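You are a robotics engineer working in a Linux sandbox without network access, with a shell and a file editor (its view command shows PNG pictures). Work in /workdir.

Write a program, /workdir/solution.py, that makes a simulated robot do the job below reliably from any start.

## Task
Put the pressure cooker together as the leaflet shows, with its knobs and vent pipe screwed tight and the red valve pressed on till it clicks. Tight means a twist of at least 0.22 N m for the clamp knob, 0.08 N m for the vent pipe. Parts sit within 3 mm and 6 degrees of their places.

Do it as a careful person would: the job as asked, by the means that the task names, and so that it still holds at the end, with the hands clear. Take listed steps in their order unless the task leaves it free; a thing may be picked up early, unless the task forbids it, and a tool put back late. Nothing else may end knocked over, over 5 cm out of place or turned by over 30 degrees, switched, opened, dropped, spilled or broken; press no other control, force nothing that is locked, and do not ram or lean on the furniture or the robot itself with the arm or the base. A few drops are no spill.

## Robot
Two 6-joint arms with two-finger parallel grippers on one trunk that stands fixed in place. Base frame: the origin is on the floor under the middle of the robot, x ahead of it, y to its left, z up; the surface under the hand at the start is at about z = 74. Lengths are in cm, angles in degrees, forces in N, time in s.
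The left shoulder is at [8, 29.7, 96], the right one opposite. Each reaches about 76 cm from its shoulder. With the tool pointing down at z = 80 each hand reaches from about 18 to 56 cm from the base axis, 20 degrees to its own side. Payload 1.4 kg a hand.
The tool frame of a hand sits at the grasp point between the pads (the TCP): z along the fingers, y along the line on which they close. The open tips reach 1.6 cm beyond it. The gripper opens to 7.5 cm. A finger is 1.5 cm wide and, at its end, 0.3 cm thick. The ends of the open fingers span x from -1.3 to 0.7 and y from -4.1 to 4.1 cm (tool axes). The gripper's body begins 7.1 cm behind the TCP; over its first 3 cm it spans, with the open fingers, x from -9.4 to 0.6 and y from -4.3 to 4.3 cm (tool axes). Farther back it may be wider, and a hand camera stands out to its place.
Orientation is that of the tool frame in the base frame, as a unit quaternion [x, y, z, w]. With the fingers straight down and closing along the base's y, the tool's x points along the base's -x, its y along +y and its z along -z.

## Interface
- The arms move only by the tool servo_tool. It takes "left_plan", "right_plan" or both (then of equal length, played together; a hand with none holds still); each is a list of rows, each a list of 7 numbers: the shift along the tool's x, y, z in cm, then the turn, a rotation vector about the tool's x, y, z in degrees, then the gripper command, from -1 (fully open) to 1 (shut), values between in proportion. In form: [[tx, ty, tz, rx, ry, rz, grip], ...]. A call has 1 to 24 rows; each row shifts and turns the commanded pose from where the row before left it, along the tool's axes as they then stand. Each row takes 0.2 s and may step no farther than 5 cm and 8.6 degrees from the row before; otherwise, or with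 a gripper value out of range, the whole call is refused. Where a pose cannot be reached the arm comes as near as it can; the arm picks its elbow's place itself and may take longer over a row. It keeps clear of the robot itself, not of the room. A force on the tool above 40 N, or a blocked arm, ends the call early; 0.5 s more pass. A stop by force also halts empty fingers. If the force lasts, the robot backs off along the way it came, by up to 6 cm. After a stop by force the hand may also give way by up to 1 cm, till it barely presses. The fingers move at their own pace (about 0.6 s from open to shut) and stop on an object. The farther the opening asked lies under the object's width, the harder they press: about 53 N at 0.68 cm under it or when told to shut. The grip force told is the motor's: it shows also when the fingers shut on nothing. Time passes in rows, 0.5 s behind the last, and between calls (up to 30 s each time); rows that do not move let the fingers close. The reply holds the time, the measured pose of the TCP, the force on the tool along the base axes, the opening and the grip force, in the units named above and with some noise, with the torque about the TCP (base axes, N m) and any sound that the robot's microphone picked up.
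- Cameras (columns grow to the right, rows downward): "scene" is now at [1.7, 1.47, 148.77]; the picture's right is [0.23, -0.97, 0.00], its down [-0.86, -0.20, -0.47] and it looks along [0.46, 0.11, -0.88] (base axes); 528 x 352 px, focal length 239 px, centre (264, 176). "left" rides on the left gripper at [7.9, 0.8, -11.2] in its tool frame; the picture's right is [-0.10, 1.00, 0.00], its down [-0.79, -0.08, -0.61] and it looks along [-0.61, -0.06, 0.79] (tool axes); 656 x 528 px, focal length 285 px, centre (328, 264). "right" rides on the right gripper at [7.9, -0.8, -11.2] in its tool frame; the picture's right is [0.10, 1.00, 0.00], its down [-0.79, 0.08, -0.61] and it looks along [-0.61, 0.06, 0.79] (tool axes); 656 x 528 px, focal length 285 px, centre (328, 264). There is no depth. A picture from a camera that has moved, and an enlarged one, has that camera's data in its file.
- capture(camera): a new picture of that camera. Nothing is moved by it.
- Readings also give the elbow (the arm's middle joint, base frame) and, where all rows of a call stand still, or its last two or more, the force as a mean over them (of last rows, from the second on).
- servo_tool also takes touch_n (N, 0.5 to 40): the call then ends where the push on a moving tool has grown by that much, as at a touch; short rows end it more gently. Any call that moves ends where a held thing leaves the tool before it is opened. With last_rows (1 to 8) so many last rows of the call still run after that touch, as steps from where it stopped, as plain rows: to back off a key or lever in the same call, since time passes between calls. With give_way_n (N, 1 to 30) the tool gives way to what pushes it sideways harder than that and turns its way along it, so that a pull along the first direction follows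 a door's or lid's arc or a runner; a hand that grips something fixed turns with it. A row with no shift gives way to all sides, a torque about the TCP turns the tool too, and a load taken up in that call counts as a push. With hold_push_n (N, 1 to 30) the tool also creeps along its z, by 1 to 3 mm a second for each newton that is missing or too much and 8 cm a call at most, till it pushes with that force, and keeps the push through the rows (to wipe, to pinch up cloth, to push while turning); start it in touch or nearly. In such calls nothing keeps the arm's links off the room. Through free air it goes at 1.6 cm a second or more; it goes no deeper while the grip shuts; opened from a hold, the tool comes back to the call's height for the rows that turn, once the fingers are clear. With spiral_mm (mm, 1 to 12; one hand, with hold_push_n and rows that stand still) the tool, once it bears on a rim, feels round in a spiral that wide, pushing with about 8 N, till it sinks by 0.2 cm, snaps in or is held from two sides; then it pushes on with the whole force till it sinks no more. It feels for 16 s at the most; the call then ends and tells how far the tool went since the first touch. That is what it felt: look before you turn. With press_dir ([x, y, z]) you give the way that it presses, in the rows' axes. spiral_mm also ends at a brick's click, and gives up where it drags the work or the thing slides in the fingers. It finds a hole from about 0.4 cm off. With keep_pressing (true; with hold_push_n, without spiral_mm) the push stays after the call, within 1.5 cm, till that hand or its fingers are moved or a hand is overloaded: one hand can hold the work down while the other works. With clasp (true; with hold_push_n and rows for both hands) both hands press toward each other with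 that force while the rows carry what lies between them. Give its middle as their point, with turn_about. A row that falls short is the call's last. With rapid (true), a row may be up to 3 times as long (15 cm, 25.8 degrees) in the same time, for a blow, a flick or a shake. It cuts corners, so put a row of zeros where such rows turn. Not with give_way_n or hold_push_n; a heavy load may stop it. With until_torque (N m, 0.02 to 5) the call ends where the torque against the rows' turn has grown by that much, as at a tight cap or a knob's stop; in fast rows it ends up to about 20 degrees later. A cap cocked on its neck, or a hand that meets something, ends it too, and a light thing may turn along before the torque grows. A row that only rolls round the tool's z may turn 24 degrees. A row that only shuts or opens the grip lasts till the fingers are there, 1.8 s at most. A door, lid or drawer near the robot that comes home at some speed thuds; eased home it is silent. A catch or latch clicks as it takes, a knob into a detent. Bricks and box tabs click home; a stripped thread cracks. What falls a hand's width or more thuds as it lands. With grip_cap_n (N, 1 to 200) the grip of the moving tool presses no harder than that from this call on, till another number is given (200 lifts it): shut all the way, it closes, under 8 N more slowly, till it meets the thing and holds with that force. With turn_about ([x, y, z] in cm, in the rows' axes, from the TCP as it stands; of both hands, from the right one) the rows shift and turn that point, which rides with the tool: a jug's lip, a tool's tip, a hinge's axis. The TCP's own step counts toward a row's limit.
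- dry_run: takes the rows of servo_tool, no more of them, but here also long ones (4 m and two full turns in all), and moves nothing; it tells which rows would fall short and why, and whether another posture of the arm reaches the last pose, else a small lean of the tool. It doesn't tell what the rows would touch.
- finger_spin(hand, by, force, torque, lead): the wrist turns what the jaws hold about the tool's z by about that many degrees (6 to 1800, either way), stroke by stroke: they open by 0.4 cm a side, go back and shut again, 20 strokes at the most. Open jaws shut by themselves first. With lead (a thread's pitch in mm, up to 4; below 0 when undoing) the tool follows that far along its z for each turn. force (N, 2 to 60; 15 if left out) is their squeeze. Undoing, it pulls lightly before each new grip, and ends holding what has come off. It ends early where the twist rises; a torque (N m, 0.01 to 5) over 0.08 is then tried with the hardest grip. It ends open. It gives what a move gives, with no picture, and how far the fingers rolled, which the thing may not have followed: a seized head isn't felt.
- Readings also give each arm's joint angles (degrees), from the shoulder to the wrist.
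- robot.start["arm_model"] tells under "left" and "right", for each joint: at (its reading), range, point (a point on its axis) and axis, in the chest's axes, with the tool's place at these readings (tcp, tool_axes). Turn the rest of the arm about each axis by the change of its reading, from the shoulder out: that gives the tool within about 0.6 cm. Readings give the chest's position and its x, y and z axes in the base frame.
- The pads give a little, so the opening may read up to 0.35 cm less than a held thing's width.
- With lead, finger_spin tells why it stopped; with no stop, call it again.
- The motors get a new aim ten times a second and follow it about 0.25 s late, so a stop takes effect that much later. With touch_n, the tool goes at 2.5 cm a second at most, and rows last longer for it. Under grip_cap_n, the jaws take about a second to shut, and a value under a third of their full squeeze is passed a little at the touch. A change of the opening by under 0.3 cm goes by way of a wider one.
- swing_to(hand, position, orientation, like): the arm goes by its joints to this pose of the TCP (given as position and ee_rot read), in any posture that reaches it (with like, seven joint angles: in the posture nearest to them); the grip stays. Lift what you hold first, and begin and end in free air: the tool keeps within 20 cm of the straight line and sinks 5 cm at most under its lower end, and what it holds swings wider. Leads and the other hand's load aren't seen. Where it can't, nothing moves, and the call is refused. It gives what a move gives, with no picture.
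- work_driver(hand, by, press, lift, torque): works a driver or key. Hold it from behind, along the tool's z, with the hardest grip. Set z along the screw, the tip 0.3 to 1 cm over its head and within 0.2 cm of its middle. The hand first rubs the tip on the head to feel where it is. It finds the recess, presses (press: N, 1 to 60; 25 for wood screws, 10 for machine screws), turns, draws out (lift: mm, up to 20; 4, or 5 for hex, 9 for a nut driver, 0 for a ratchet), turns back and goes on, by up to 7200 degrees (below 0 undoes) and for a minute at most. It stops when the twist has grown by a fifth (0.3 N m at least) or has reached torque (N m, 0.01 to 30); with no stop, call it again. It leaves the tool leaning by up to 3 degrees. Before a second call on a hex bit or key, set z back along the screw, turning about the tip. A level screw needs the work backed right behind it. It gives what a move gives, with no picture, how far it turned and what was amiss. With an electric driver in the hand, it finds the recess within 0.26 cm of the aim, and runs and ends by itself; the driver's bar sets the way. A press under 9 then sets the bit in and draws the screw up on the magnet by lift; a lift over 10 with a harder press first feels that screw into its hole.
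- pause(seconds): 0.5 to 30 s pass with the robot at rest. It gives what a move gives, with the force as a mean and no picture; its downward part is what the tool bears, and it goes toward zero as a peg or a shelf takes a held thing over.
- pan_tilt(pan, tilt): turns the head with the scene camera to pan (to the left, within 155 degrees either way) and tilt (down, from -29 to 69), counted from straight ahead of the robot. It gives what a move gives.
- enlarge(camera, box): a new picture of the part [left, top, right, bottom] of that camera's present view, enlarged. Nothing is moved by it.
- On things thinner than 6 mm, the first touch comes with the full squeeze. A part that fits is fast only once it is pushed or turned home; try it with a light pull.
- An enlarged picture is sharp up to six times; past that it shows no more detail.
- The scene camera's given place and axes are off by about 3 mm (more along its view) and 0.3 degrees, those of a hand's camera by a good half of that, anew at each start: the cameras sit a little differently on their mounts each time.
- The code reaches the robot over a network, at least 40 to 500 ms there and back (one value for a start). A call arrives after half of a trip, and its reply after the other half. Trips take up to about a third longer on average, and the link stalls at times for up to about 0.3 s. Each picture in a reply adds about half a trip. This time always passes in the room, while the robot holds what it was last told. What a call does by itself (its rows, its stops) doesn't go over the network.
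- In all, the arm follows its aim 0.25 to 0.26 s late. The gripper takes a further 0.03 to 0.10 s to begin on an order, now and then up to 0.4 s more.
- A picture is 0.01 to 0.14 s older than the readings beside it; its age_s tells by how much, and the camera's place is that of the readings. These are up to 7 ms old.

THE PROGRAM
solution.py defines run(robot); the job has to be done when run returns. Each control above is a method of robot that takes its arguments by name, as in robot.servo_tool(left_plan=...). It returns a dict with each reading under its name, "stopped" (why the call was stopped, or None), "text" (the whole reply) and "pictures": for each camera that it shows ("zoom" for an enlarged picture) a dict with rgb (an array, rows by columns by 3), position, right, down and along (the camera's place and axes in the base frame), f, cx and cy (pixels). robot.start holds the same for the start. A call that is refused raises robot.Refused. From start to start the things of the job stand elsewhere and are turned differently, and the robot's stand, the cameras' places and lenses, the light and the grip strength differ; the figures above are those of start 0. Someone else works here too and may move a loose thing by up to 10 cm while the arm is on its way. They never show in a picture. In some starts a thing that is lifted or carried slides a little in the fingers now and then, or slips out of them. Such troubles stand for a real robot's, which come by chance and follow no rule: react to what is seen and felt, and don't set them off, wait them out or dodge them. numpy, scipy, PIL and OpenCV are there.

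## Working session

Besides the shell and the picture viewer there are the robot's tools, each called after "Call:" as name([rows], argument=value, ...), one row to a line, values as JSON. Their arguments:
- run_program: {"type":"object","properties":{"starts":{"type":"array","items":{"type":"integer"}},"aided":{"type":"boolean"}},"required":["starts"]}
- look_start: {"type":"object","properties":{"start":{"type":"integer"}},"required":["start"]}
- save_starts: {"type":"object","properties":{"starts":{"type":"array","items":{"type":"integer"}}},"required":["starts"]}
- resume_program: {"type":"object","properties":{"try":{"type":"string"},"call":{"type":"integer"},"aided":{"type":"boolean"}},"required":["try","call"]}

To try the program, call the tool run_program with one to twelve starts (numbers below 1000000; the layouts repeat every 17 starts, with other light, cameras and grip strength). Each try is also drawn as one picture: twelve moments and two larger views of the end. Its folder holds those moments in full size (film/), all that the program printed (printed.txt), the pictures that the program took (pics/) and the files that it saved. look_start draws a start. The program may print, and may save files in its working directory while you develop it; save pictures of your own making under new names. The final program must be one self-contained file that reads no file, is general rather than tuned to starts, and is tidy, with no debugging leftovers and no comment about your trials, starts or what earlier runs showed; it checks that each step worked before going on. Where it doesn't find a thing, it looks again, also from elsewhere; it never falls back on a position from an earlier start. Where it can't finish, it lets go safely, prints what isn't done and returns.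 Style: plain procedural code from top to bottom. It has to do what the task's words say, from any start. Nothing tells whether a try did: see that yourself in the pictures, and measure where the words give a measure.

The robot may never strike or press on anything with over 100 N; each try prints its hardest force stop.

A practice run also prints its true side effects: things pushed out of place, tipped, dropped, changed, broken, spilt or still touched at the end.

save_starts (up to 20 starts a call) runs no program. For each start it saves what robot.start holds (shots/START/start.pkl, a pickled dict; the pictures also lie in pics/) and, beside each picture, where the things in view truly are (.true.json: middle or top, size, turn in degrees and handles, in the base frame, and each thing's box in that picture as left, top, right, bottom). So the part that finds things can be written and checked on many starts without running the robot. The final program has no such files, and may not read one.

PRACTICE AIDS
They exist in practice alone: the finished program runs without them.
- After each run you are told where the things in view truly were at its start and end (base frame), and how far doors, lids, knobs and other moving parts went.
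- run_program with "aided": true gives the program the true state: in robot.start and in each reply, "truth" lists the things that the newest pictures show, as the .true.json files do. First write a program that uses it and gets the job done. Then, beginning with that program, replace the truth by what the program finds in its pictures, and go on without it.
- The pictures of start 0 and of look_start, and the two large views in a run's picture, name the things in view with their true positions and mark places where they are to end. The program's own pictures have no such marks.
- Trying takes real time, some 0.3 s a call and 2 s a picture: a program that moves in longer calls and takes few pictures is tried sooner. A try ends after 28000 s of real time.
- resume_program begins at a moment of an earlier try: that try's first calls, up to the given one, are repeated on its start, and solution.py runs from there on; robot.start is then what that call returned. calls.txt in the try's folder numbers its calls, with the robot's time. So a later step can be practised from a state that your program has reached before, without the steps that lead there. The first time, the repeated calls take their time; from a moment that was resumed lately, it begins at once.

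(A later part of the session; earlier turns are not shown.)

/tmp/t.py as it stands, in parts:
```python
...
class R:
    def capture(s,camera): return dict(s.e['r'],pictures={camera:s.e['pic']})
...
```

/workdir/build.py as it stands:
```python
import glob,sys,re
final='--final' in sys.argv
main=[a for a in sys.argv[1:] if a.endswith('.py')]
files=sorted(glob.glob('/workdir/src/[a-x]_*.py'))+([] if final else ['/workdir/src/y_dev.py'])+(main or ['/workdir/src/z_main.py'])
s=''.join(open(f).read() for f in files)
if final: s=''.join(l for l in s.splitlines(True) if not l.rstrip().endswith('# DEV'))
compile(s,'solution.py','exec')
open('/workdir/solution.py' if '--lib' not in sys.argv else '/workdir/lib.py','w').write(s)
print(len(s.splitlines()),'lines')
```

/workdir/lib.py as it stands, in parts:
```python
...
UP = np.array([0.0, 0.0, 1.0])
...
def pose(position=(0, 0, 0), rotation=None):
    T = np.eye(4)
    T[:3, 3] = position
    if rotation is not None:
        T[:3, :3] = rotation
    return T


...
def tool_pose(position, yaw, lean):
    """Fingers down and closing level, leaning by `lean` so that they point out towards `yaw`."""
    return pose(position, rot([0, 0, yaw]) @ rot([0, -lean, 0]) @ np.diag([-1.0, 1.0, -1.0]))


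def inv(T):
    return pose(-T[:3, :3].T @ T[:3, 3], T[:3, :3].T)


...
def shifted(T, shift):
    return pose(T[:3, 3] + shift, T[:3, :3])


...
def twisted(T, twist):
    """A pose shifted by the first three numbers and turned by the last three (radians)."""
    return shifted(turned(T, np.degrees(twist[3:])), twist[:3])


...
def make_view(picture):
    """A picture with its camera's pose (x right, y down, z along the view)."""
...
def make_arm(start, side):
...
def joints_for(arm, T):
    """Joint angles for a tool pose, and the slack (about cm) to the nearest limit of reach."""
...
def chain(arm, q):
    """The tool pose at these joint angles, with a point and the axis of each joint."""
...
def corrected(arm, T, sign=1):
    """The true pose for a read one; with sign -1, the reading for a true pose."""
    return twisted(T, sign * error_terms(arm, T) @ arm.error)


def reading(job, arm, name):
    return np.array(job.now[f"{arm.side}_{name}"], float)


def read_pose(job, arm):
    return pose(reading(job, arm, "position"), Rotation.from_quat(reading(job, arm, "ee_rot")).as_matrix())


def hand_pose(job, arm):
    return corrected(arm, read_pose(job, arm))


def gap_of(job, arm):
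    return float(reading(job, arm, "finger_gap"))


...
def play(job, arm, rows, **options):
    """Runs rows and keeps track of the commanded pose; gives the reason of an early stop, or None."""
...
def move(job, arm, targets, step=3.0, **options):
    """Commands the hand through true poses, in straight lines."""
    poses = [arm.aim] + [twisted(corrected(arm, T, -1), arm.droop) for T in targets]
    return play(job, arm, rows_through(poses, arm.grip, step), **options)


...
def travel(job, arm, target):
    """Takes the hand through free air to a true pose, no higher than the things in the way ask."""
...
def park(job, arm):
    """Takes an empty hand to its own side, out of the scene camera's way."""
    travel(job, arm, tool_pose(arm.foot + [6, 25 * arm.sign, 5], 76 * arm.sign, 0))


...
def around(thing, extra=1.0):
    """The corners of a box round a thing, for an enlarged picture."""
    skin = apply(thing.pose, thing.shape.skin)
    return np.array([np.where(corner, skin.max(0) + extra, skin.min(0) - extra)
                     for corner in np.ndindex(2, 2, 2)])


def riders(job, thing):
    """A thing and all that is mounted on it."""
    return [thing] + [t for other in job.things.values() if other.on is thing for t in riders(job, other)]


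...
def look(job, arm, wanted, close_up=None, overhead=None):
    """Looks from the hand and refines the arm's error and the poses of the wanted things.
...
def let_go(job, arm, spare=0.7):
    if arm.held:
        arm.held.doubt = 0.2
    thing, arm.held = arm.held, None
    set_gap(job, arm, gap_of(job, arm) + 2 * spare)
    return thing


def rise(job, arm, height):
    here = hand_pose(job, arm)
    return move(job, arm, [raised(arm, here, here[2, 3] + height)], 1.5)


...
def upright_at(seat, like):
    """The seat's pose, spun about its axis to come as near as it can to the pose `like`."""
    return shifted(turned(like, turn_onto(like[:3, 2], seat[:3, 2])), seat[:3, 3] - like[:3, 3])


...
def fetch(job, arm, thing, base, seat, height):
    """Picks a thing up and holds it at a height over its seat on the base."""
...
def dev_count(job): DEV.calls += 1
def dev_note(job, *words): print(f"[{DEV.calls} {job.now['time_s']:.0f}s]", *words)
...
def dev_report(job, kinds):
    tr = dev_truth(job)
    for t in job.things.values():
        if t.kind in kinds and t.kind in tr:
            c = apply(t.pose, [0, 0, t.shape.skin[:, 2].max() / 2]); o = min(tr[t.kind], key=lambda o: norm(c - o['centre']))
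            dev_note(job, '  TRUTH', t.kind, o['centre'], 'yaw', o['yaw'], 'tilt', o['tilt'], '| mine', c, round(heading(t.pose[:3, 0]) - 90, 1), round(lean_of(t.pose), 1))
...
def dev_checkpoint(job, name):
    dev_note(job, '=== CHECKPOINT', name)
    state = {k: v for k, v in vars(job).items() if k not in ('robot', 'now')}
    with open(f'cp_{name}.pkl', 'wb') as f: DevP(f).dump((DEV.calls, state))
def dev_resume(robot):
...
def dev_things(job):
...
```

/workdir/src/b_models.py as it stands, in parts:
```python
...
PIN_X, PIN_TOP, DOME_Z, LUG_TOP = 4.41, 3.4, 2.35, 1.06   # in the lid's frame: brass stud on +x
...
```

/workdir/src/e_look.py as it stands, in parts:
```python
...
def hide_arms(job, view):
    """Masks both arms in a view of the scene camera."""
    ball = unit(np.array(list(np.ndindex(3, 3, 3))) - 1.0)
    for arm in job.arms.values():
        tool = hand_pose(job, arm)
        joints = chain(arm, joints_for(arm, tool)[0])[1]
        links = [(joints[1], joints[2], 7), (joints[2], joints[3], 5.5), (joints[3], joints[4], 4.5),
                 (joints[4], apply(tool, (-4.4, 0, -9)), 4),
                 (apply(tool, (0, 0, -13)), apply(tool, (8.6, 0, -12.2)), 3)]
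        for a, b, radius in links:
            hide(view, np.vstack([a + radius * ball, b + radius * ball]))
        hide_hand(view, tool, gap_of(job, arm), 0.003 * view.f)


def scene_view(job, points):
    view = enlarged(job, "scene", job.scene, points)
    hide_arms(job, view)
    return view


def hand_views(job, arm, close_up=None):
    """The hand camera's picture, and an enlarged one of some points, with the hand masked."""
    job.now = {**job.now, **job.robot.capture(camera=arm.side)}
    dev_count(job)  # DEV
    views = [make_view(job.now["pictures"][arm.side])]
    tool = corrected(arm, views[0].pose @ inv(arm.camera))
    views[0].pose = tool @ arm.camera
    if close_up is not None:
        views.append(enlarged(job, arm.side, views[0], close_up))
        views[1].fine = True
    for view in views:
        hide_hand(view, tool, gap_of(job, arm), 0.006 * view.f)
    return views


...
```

View /tmp/m.png

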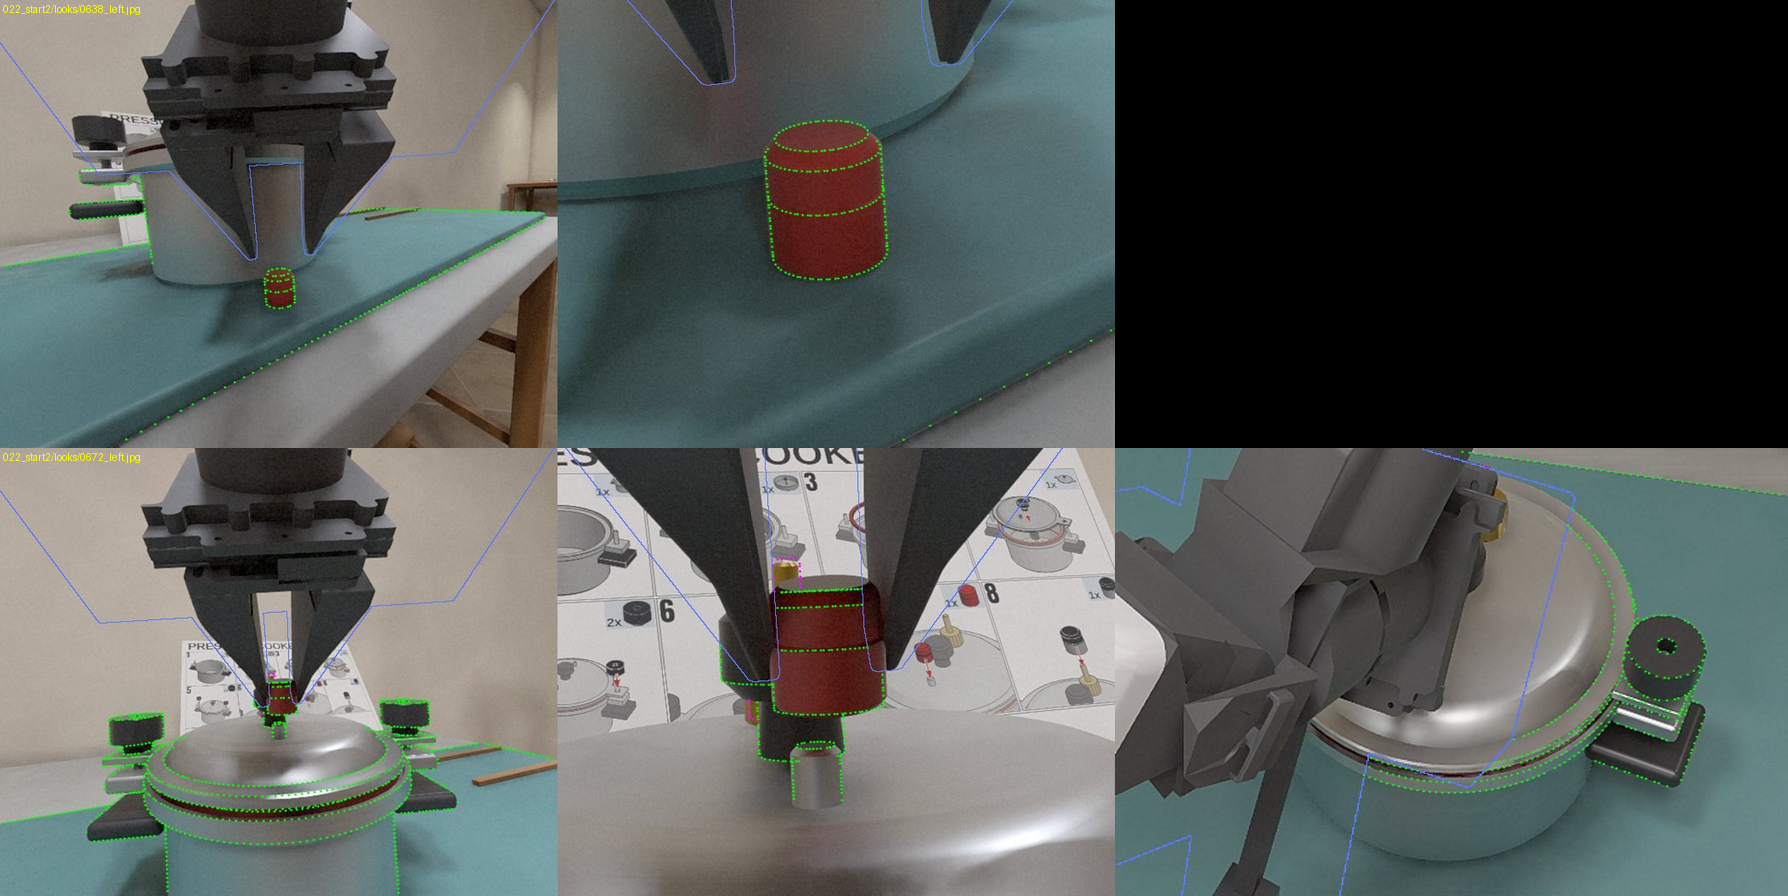

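```bash
cd /workdir; echo /workdir/runs/022_start2/cp_valvedown.pkl > resume.txt && cat > exp/v2.py <<'EOF'


def run(robot):
    job = dev_resume(robot)
    L = job.arms["left"]
    T = job.things; pot = T["pot"]; lid = T["lid"]; k = T["valve"]
    def rep(words, names=('alve', 'ight', 'pipe', ' pot')):
        job.now = {**job.now, **robot.capture(camera="left")}; dev_count(job)
        dev_note(job, words, hand_pose(job, L)[:3, 3], 'F', reading(job, L, "wrist_force"), 'T', reading(job, L, "wrist_torque"), 'gap', gap_of(job, L),
          [(o['name'][-4:], o['centre'], o['foot_top_z'], o['tilt']) for o in job.now['truth'] if o['centre'][2] > 80 and o['name'][-4:] in names])
    def springs():
        play(job, L, [[0, 0, 0, 0, 0, 0, L.grip]] * 5)
        R = read_pose(job, L); q = joints_for(L, R)[0]; qa = joints_for(L, twisted(L.aim, -L.droop))[0]
        _, pts, axes = chain(L, q); F = reading(job, L, "wrist_force"); M = reading(job, L, "wrist_torque")
        tau = ((np.cross((R[:3, 3] - pts) / 100, F) + M) * axes).sum(1)
        print('dq', q - qa, 'raw', q - joints_for(L, L.aim)[0], 'tau', tau, 'k', tau / np.radians(q - qa))
    springs()
    move(job, L, [hand_pose(job, L)])
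    let_go(job, L, 0.5)
    k.on = lid; k.pose = lid.pose @ pose([-PIN_X, 0, DOME_Z])
    rise(job, L, 4)
    rep('released')
    for t in riders(job, pot): t.pose = shifted(t.pose, [0.9, -0.5, 0])
    pot.doubt = 0.6
    look(job, L, [pot], overhead=around(pot))
    w = T['weight']; vent = T['vent']
    seat = pose([0, 0, 1.6])
    fetch(job, L, w, vent, seat, 2.9)
    dev_checkpoint(job, 'weightover')
    rep('over')
    for h in (2.2, 1.8, 1.4, 1.0, 0.6, 0.2, -0.2, -0.6, -1.0):
        goal = shifted(vent.pose @ seat, h * UP)
        if h == 2.2: G = upright_at(goal, L.held.pose) @ inv(L.hold)
        move(job, L, [shifted(G, (h - 2.2) * UP)] , 0.4)
        springs()
        rep(h, ('ight',))
    move(job, L, [hand_pose(job, L)])
    let_go(job, L, 0.5)
    rise(job, L, 4)
    rep('released')
    w.pose = vent.pose @ seat; w.on = vent; w.doubt = 0.5
    look(job, L, [w], around(w, 2)); dev_report(job, ['weight', 'vent', 'valve', 'lid', 'knob'])
    park(job, L)
EOF
python3 build.py exp/v2.py
```

```text
1331 lines
```

Call:
resume_program(try="022_start2", call=703, aided=true)

```text
start 2: the program ran to its end; ended at 1031 s after 84 calls; force stops 0; side effects: none; picture: runs/023_start2/film.png
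truly, at the start (base frame, cm): pressure cooker pot middle [55.0, 1.6, 81.5], turned -90.0 degrees; steamer basket middle [44.0, -20.4, 79.1], turned -90.0 degrees; sealing ring middle [60.5, -32.4, 76.4], turned -90.0 degrees; pressure cooker lid middle [59.5, 30.1, 77.9], turned -90.0 degrees; pressure weight middle [38.3, 36.4, 76.6], turned -122.0 degrees; clamp knob middle [40.0, 43.3, 76.5], turned 18.0 degrees; clamp knob middle [36.3, 21.4, 76.5], turned 50.0 degrees; vent pipe middle [39.4, 15.5, 77.2], turned -22.0 degrees; safety valve middle [37.5, 11.6, 76.1], turned 140.0 degrees; draining board middle [53.0, -0.4, 75.0], turned -90.0 degrees
truly, at the end (base frame, cm): pressure cooker pot middle [51.0, 6.1, 81.5], turned -102.0 degrees; pressure cooker lid middle [51.1, 6.2, 87.6], turned -102.0 degrees; pressure weight middle [55.4, 5.3, 91.1], turned -155.0 degrees; clamp knob middle [53.1, 16.3, 87.3], turned -33.0 degrees; clamp knob middle [49.0, -4.1, 87.3], turned -44.0 degrees; vent pipe middle [55.4, 5.3, 89.3], turned -32.0 degrees; safety valve middle [46.7, 7.1, 88.1], turned 163.0 degrees; serving tray middle [2.1, 82.1, 75.0], turned 0.0 degrees
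38.93 -15.99   0.72  -3.87]
[767 1008s] 0.6 [54.94  5.56 92.04] F [-0.2 -0.1 -0.4] T [ 0.04 -0.01  0.  ] gap 2.7 [('ight', [55.3, 5.3, 91.2], [89.7, 92.7], 1)]
dq [ 0.01 -0.6   0.53 -0.63 -0.12 -0.22] raw [ 0.12 -0.03  0.53  0.46  0.29 -0.25] tau [ 0.09 -1.48 -1.18 -0.46 -0.02  0.01] k [ 498.13  141.73 -128.29   41.84    9.18   -2.12]
[770 1011s] 0.2 [54.98  5.52 91.88] F [ 1.  -0.3  2.8] T [ 0.02  0.05 -0.01] gap 2.7 [('ight', [55.4, 5.2, 91.1], [89.6, 92.5], 1)]
dq [ 0.01 -0.68 -0.   -0.13 -0.15 -0.22] raw [ 0.12 -0.1  -0.02  0.97  0.26 -0.26] tau [ 0.21 -4.42 -2.29 -0.14 -0.13  0.08] k [  1287.66    369.94 178824.11     62.56     49.7     -20.01]
[773 1013s] -0.2 [55.01  5.51 91.8 ] F [-2.5  1.7  8.7] T [ 0.12  0.03 -0.01] gap 2.7 [('ight', [55.4, 5.3, 91.1], [89.6, 92.5], 1)]
dq [ 0.02 -1.11  0.21 -0.28 -0.22 -0.17] raw [ 0.13 -0.51  0.18  0.83  0.19 -0.21] tau [ 0.57 -5.13 -2.18  0.31 -0.16  0.04] k [1531.49  265.55 -582.72  -65.33   42.39  -12.84]
[776 1016s] -0.6 [55.03  5.53 91.68] F [-4.7  3.5 10.3] T [0.04 0.09 0.01] gap 2.7 [('ight', [55.4, 5.3, 91.1], [89.6, 92.5], 1)]
dq [ 0.12 -1.39 -0.    0.08 -0.13 -0.23] raw [ 0.23 -0.79 -0.06  1.19  0.28 -0.27] tau [ 0.16 -7.75 -4.01 -0.26 -0.06  0.01] k [    79.4     318.77 109762.17   -188.99     27.66     -1.29]
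[779 1019s] -1.0 [55.04  5.59 91.62] F [-4.6  2.6 15.3] T [0.09 0.13 0.02] gap 2.7 [('ight', [55.5, 5.3, 91.1], [89.6, 92.5], 1)]
[783 1022s] released [55.42  5.52 96.03] F [-2.3  1.1 -0.7] T [-0.02  0.02  0.02] gap 3.72 [(' pot', [51.0, 6.1, 81.5], [75.2, 87.8], 0), ('ight', [55.4, 5.3, 91.1], [89.6, 92.5], 0), ('pipe', [55.4, 5.3, 89.3], [87.3, 91.3], 0), ('alve', [46.7, 7.1, 88.1], [87.0, 89.2], 9)]
[785 1022s] look OK 5 hand [-0.07  0.01 -0.04] [ 0.21 -0.03  0.09] pot:0.84/12 lid:0.66/572 weight:0.79/242(0.56) knob:0.82/101 vent:0.72/77 board:0.83/171
[785 1022s]   TRUTH lid [51.1, 6.2, 87.6] yaw -102.0 tilt 0 | mine [51.03  6.21 87.65] -101.1 0.2
[785 1022s]   TRUTH weight [55.4, 5.3, 91.1] yaw -155.0 tilt 0 | mine [55.46  5.26 91.02] -100.8 0.7
[785 1022s]   TRUTH knob [53.1, 16.3, 87.3] yaw -33.0 tilt 0 | mine [52.98 16.35 87.32] -101.2 0.0
[785 1022s]   TRUTH knob [49.0, -4.1, 87.3] yaw -44.0 tilt 0 | mine [48.94 -4.02 87.32] -101.2 0.0
[785 1022s]   TRUTH vent [55.4, 5.3, 89.3] yaw -32.0 tilt 0 | mine [55.21  5.34 89.45] -100.9 0.9
[785 1022s]   TRUTH valve [46.7, 7.1, 88.1] yaw 163.0 tilt 9 | mine [46.7   7.06 88.17] -101.1 0.2
[785 1022s] travel [ 12.    54.99 100.99] via 0 lack 0.0
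```

```bash
cd /workdir && cut -c1-250 runs/023_start2/printed.txt
```

```text
dq [-0.05 -0.99 -0.25 -3.08 -1.11  0.29] raw [-0.07 -0.73 -0.29 -1.71 -0.88 -0.2 ] tau [-0.15 -4.97 -1.93 -0.74 -0.36  0.1 ] k [179.86 286.53 444.6   13.86  18.66  19.23]
[708 950s] released [46.22  7.32 92.85] F [-1.   1.4  0. ] T [ 0.   -0.02  0.03] gap 2.65 [(' pot', [51.0, 6.1, 81.5], [75.2, 87.8], 0), ('pipe', [55.4, 5.3, 89.3], [87.3, 91.3], 0), ('alve', [46.7, 7.1, 88.1], [87.0, 89.2], 11)]
[710 950s] look OK 2 hand [-0.01 -0.06 -0.02] [ 0.1  -0.05 -0.05] pot:0.82/272 lid:0.75/452 knob:0.86/75(0.11) knob:0.86/114(0.25) vent:0.64/9(0.11) valve:0.69/54 board:0.84/155
[710 950s] plan weight 0.47 yaw 8 lean 35 to yaw -26
[711 955s] travel [37.78 36.33 82.59] via 88 lack 0.0
[714 958s] look OK 2 hand [-0.09  0.03  0.01] [-0.19 -0.04  0.06] pot:0.84/85 lid:0.84/68 weight:0.76/368(0.12) knob:0.87/28 board:0.85/182
[719 963s] look OK 2 hand [-0.01 -0.07  0.  ] [-0.09  0.03 -0.14] pot:0.86/84 lid:0.83/41 weight:0.80/362 knob:0.86/20 board:0.83/166
[721 966s] look OK 2 hand [-0.03 -0.02 -0.01] [-0.   -0.03 -0.02] pot:0.85/66 weight:0.82/80 board:0.87/100
[722 968s]   TRUTH weight [38.3, 36.4, 76.6] yaw -122.0 tilt 0 | mine [38.19 36.49 76.65] -90.0 0.1
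[724 970s] picked weight gap 2.7
[725 970s] look OK 2 hand [-0.04 -0.03 -0.03] [-0.08  0.11 -0.01] pot:0.84/82 lid:0.84/45 weight:0.82/58(0.21) knob:0.87/22 board:0.82/108
[725 970s] hold [-0.4  -0.04  2.27] lean 34.72130955719393
[725 970s] travel [54.91  5.49 95.26] via 94 lack 0.0
[729 974s] look OK 2 hand [-0.06 -0.13 -0.02] [ 0.1   0.02 -0.24] pot:0.81/198 lid:0.70/739 weight:0.86/223(0.17) knob:0.51/13 knob:0.83/141 vent:0.78/234 valve:0.66/45 board:0.83/209
[729 974s] line_up weight 2.9 miss [ 0.29 -0.17  0.79] [ 0.65  0.51 -0.01]
[734 979s] look OK 2 hand [ 0.04  0.12 -0.13] [0.11 0.11 0.04] pot:0.79/193 lid:0.70/784 weight:0.85/226(0.18) knob:0.63/38 knob:0.84/144 vent:0.78/201 valve:0.59/67 board:0.83/182
[734 979s] line_up weight 2.9 miss [ 0.09 -0.15 -0.31] [ 0.17  0.14 -0.  ]
[738 982s] look OK 2 hand [ 0.07  0.05 -0.02] [ 0.02 -0.02  0.09] pot:0.79/195 lid:0.70/776 weight:0.85/222 knob:0.65/37 knob:0.83/145 vent:0.79/207 valve:0.57/62 board:0.84/186
[738 982s] line_up weight 2.9 miss [ 0.12 -0.18 -0.15] [ 0.04 -0.05 -0.  ]
[742 986s] look OK 2 hand [-0.01  0.03 -0.  ] [ 0.02  0.01 -0.  ] pot:0.79/196 lid:0.70/775 weight:0.85/221 knob:0.65/38 knob:0.84/145 vent:0.77/209 valve:0.59/63 board:0.84/188
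[742 986s] line_up weight 2.9 miss [ 0.07 -0.29 -0.14] [-0.02 -0.01  0.  ]
[747 990s] look OK 2 hand [-0.01 -0.04  0.01] [ 0.06 -0.02  0.04] pot:0.79/195 lid:0.68/775 weight:0.86/223 knob:0.50/36 knob:0.83/145 vent:0.80/213 valve:0.67/57 board:0.82/187
[747 990s] line_up weight 2.9 miss [ 0.09 -0.41 -0.1 ] [-0.09 -0.18  0.  ]
[751 993s] look OK 2 hand [-0.06 -0.14 -0.05] [-0.    0.02 -0.21] pot:0.79/193 lid:0.71/763 weight:0.85/224(0.16) knob:0.67/37 knob:0.83/143 vent:0.79/214 valve:0.58/57 board:0.83/187
[751 993s] === CHECKPOINT weightover
[752 993s] over [54.92  5.39 94.21] F [ 1.5 -0.6 -0.8] T [0.01 0.02 0.  ] gap 2.7 [(' pot', [51.0, 6.1, 81.5], [75.2, 87.8], 0), ('ight', [55.2, 5.0, 93.4], [91.9, 94.8], 1), ('pipe', [55.4, 5.3, 89.3], [87.3, 91.3], 0), ('alve', [46.7, 7.1, 88.1], [
dq [-0.07 -0.09  0.25 -0.25 -0.16 -0.19] raw [ 0.04  0.42  0.36  0.8   0.24 -0.22] tau [ 0.05 -0.14 -0.49 -0.45 -0.05  0.02] k [ -40.66   91.81 -112.81  103.84   17.3    -6.59]
[755 997s] 2.2 [54.9   5.51 93.54] F [ 1.8 -0.8  0.2] T [ 0.04 -0.01  0.  ] gap 2.7 [('ight', [55.2, 5.1, 92.7], [91.2, 94.2], 1)]
dq [ 0.01 -0.14 -0.1  -0.02 -0.14 -0.13] raw [ 0.12  0.38 -0.01  1.03  0.27 -0.17] tau [ 0.34 -0.32 -0.35 -0.21 -0.13  0.02] k [2097.75  133.49  213.69  484.49   52.71   -9.25]
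[758 1000s] 1.8 [54.97  5.55 93.35] F [0.9 0.2 0.6] T [0.03 0.   0.02] gap 2.7 [('ight', [55.3, 5.2, 92.5], [91.1, 94.0], 1)]
dq [-0.06 -0.2   0.32 -0.33 -0.29 -0.21] raw [ 0.05  0.33  0.38  0.74  0.11 -0.25] tau [ 0.28  0.58  0.1  -0.2  -0.12  0.01] k [-267.87 -162.58   18.43   34.16   23.13   -2.68]
[761 1002s] 1.4 [54.92  5.54 92.8 ] F [ 1.4 -0.2 -1.2] T [ 0.02 -0.03  0.03] gap 2.7 [('ight', [55.3, 5.3, 91.9], [90.5, 93.4], 1)]
dq [-0.08 -0.21  0.39 -0.41 -0.31 -0.26] raw [ 0.03  0.34  0.43  0.66  0.1  -0.3 ] tau [ 0.23  0.51  0.48  0.25 -0.05  0.02] k [-163.76 -139.54   70.7   -34.52    8.64   -3.39]
[764 1005s] 1.0 [54.92  5.52 92.37] F [-0.4  0.7 -0.9] T [-0.02  0.02 -0.01] gap 2.7 [('ight', [55.3, 5.3, 91.5], [90.0, 93.0], 1)]
dq [-0.02 -0.23  0.27 -0.28 -0.27 -0.23] raw [ 0.09  0.33  0.29  0.8   0.13 -0.27] tau [-0.1   0.23  0.18  0.08 -0.    0.02] k [271.34 -56.16  38.93 -15.99   0.72  -3.87]
[767 1008s] 0.6 [54.94  5.56 92.04] F [-0.2 -0.1 -0.4] T [ 0.04 -0.01  0.  ] gap 2.7 [('ight', [55.3, 5.3, 91.2], [89.7, 92.7], 1)]
dq [ 0.01 -0.6   0.53 -0.63 -0.12 -0.22] raw [ 0.12 -0.03  0.53  0.46  0.29 -0.25] tau [ 0.09 -1.48 -1.18 -0.46 -0.02  0.01] k [ 498.13  141.73 -128.29   41.84    9.18   -2.12]
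[770 1011s] 0.2 [54.98  5.52 91.88] F [ 1.  -0.3  2.8] T [ 0.02  0.05 -0.01] gap 2.7 [('ight', [55.4, 5.2, 91.1], [89.6, 92.5], 1)]
dq [ 0.01 -0.68 -0.   -0.13 -0.15 -0.22] raw [ 0.12 -0.1  -0.02  0.97  0.26 -0.26] tau [ 0.21 -4.42 -2.29 -0.14 -0.13  0.08] k [  1287.66    369.94 178824.11     62.56     49.7     -20.01]
[773 1013s] -0.2 [55.01  5.51 91.8 ] F [-2.5  1.7  8.7] T [ 0.12  0.03 -0.01] gap 2.7 [('ight', [55.4, 5.3, 91.1], [89.6, 92.5], 1)]
dq [ 0.02 -1.11  0.21 -0.28 -0.22 -0.17] raw [ 0.13 -0.51  0.18  0.83  0.19 -0.21] tau [ 0.57 -5.13 -2.18  0.31 -0.16  0.04] k [1531.49  265.55 -582.72  -65.33   42.39  -12.84]
[776 1016s] -0.6 [55.03  5.53 91.68] F [-4.7  3.5 10.3] T [0.04 0.09 0.01] gap 2.7 [('ight', [55.4, 5.3, 91.1], [89.6, 92.5], 1)]
dq [ 0.12 -1.39 -0.    0.08 -0.13 -0.23] raw [ 0.23 -0.79 -0.06  1.19  0.28 -0.27] tau [ 0.16 -7.75 -4.01 -0.26 -0.06  0.01] k [    79.4     318.77 109762.17   -188.99     27.66     -1.29]
[779 1019s] -1.0 [55.04  5.59 91.62] F [-4.6  2.6 15.3] T [0.09 0.13 0.02] gap 2.7 [('ight', [55.5, 5.3, 91.1], [89.6, 92.5], 1)]
[783 1022s] released [55.42  5.52 96.03] F [-2.3  1.1 -0.7] T [-0.02  0.02  0.02] gap 3.72 [(' pot', [51.0, 6.1, 81.5], [75.2, 87.8], 0), ('ight', [55.4, 5.3, 91.1], [89.6, 92.5], 0), ('pipe', [55.4, 5.3, 89.3], [87.3, 91.3], 0), ('alve', [46.7, 7.1,
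[785 1022s] look OK 5 hand [-0.07  0.01 -0.04] [ 0.21 -0.03  0.09] pot:0.84/12 lid:0.66/572 weight:0.79/242(0.56) knob:0.82/101 vent:0.72/77 board:0.83/171
[785 1022s]   TRUTH lid [51.1, 6.2, 87.6] yaw -102.0 tilt 0 | mine [51.03  6.21 87.65] -101.1 0.2
[785 1022s]   TRUTH weight [55.4, 5.3, 91.1] yaw -155.0 tilt 0 | mine [55.46  5.26 91.02] -100.8 0.7
[785 1022s]   TRUTH knob [53.1, 16.3, 87.3] yaw -33.0 tilt 0 | mine [52.98 16.35 87.32] -101.2 0.0
[785 1022s]   TRUTH knob [49.0, -4.1, 87.3] yaw -44.0 tilt 0 | mine [48.94 -4.02 87.32] -101.2 0.0
[785 1022s]   TRUTH vent [55.4, 5.3, 89.3] yaw -32.0 tilt 0 | mine [55.21  5.34 89.45] -100.9 0.9
[785 1022s]   TRUTH valve [46.7, 7.1, 88.1] yaw 163.0 tilt 9 | mine [46.7   7.06 88.17] -101.1 0.2
[785 1022s] travel [ 12.    54.99 100.99] via 0 lack 0.0
```

```bash
cd /workdir
python3 - <<'EOF'
import re
p='/workdir/src/e_look.py'; s=open(p).read()
s=s.replace("""    tool = corrected(arm, views[0].pose @ inv(arm.camera))
    views[0].pose = tool @ arm.camera""","""    tool = hand_pose(job, arm)
    views[0].pose = tool @ arm.camera""")
open(p,'w').write(s)
EOF
cat > exp/c1.py <<'EOF'


def run(robot):
    job = SimpleNamespace(robot=robot, now=robot.start, arms={s: make_arm(robot.start, s) for s in ("left", "right")})
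    L, R = job.arms["left"], job.arms["right"]
    job.things = {}
    park(job, L); park(job, R)
    job.now = robot.pan_tilt(pan=0, tilt=56)
    job.now = {**job.now, **robot.capture(camera="scene")}
    job.scene = make_view(job.now['pictures']['scene']); hide_arms(job, job.scene)
    truth = job.now['truth']
    T = dev_things(job)
    b = T['board'].pose[:3, 3]
    pack = lambda v: (cv2.imencode('.png', v.rgb)[1], v.pose, v.f, v.centre, cv2.imencode('.png', v.hidden)[1])
    out = dict(truth=truth, scene=pack(job.scene), tiles=[], zooms={}, hands=[])
    for y in (-36, 0, 36):
        out['tiles'].append(pack(scene_view(job, np.array([b + [dx, y + dy, dz] for dx in (-22, 17) for dy in (-20, 20) for dz in (0, 5)]))))
    for n, t in T.items():
        if n != 'board': out['zooms'][n] = pack(scene_view(job, around(t)))
    job.things = T
    for arm in (L, R):
        travel(job, arm, tool_pose([44, 28 * arm.sign, 104], -10 * arm.sign, 30))
        out['hands'].append(pack(hand_views(job, arm)[0]))
    pickle.dump(out, open('survey.pkl', 'wb'))
EOF
python3 build.py exp/c1.py
```

```text
1312 lines
```

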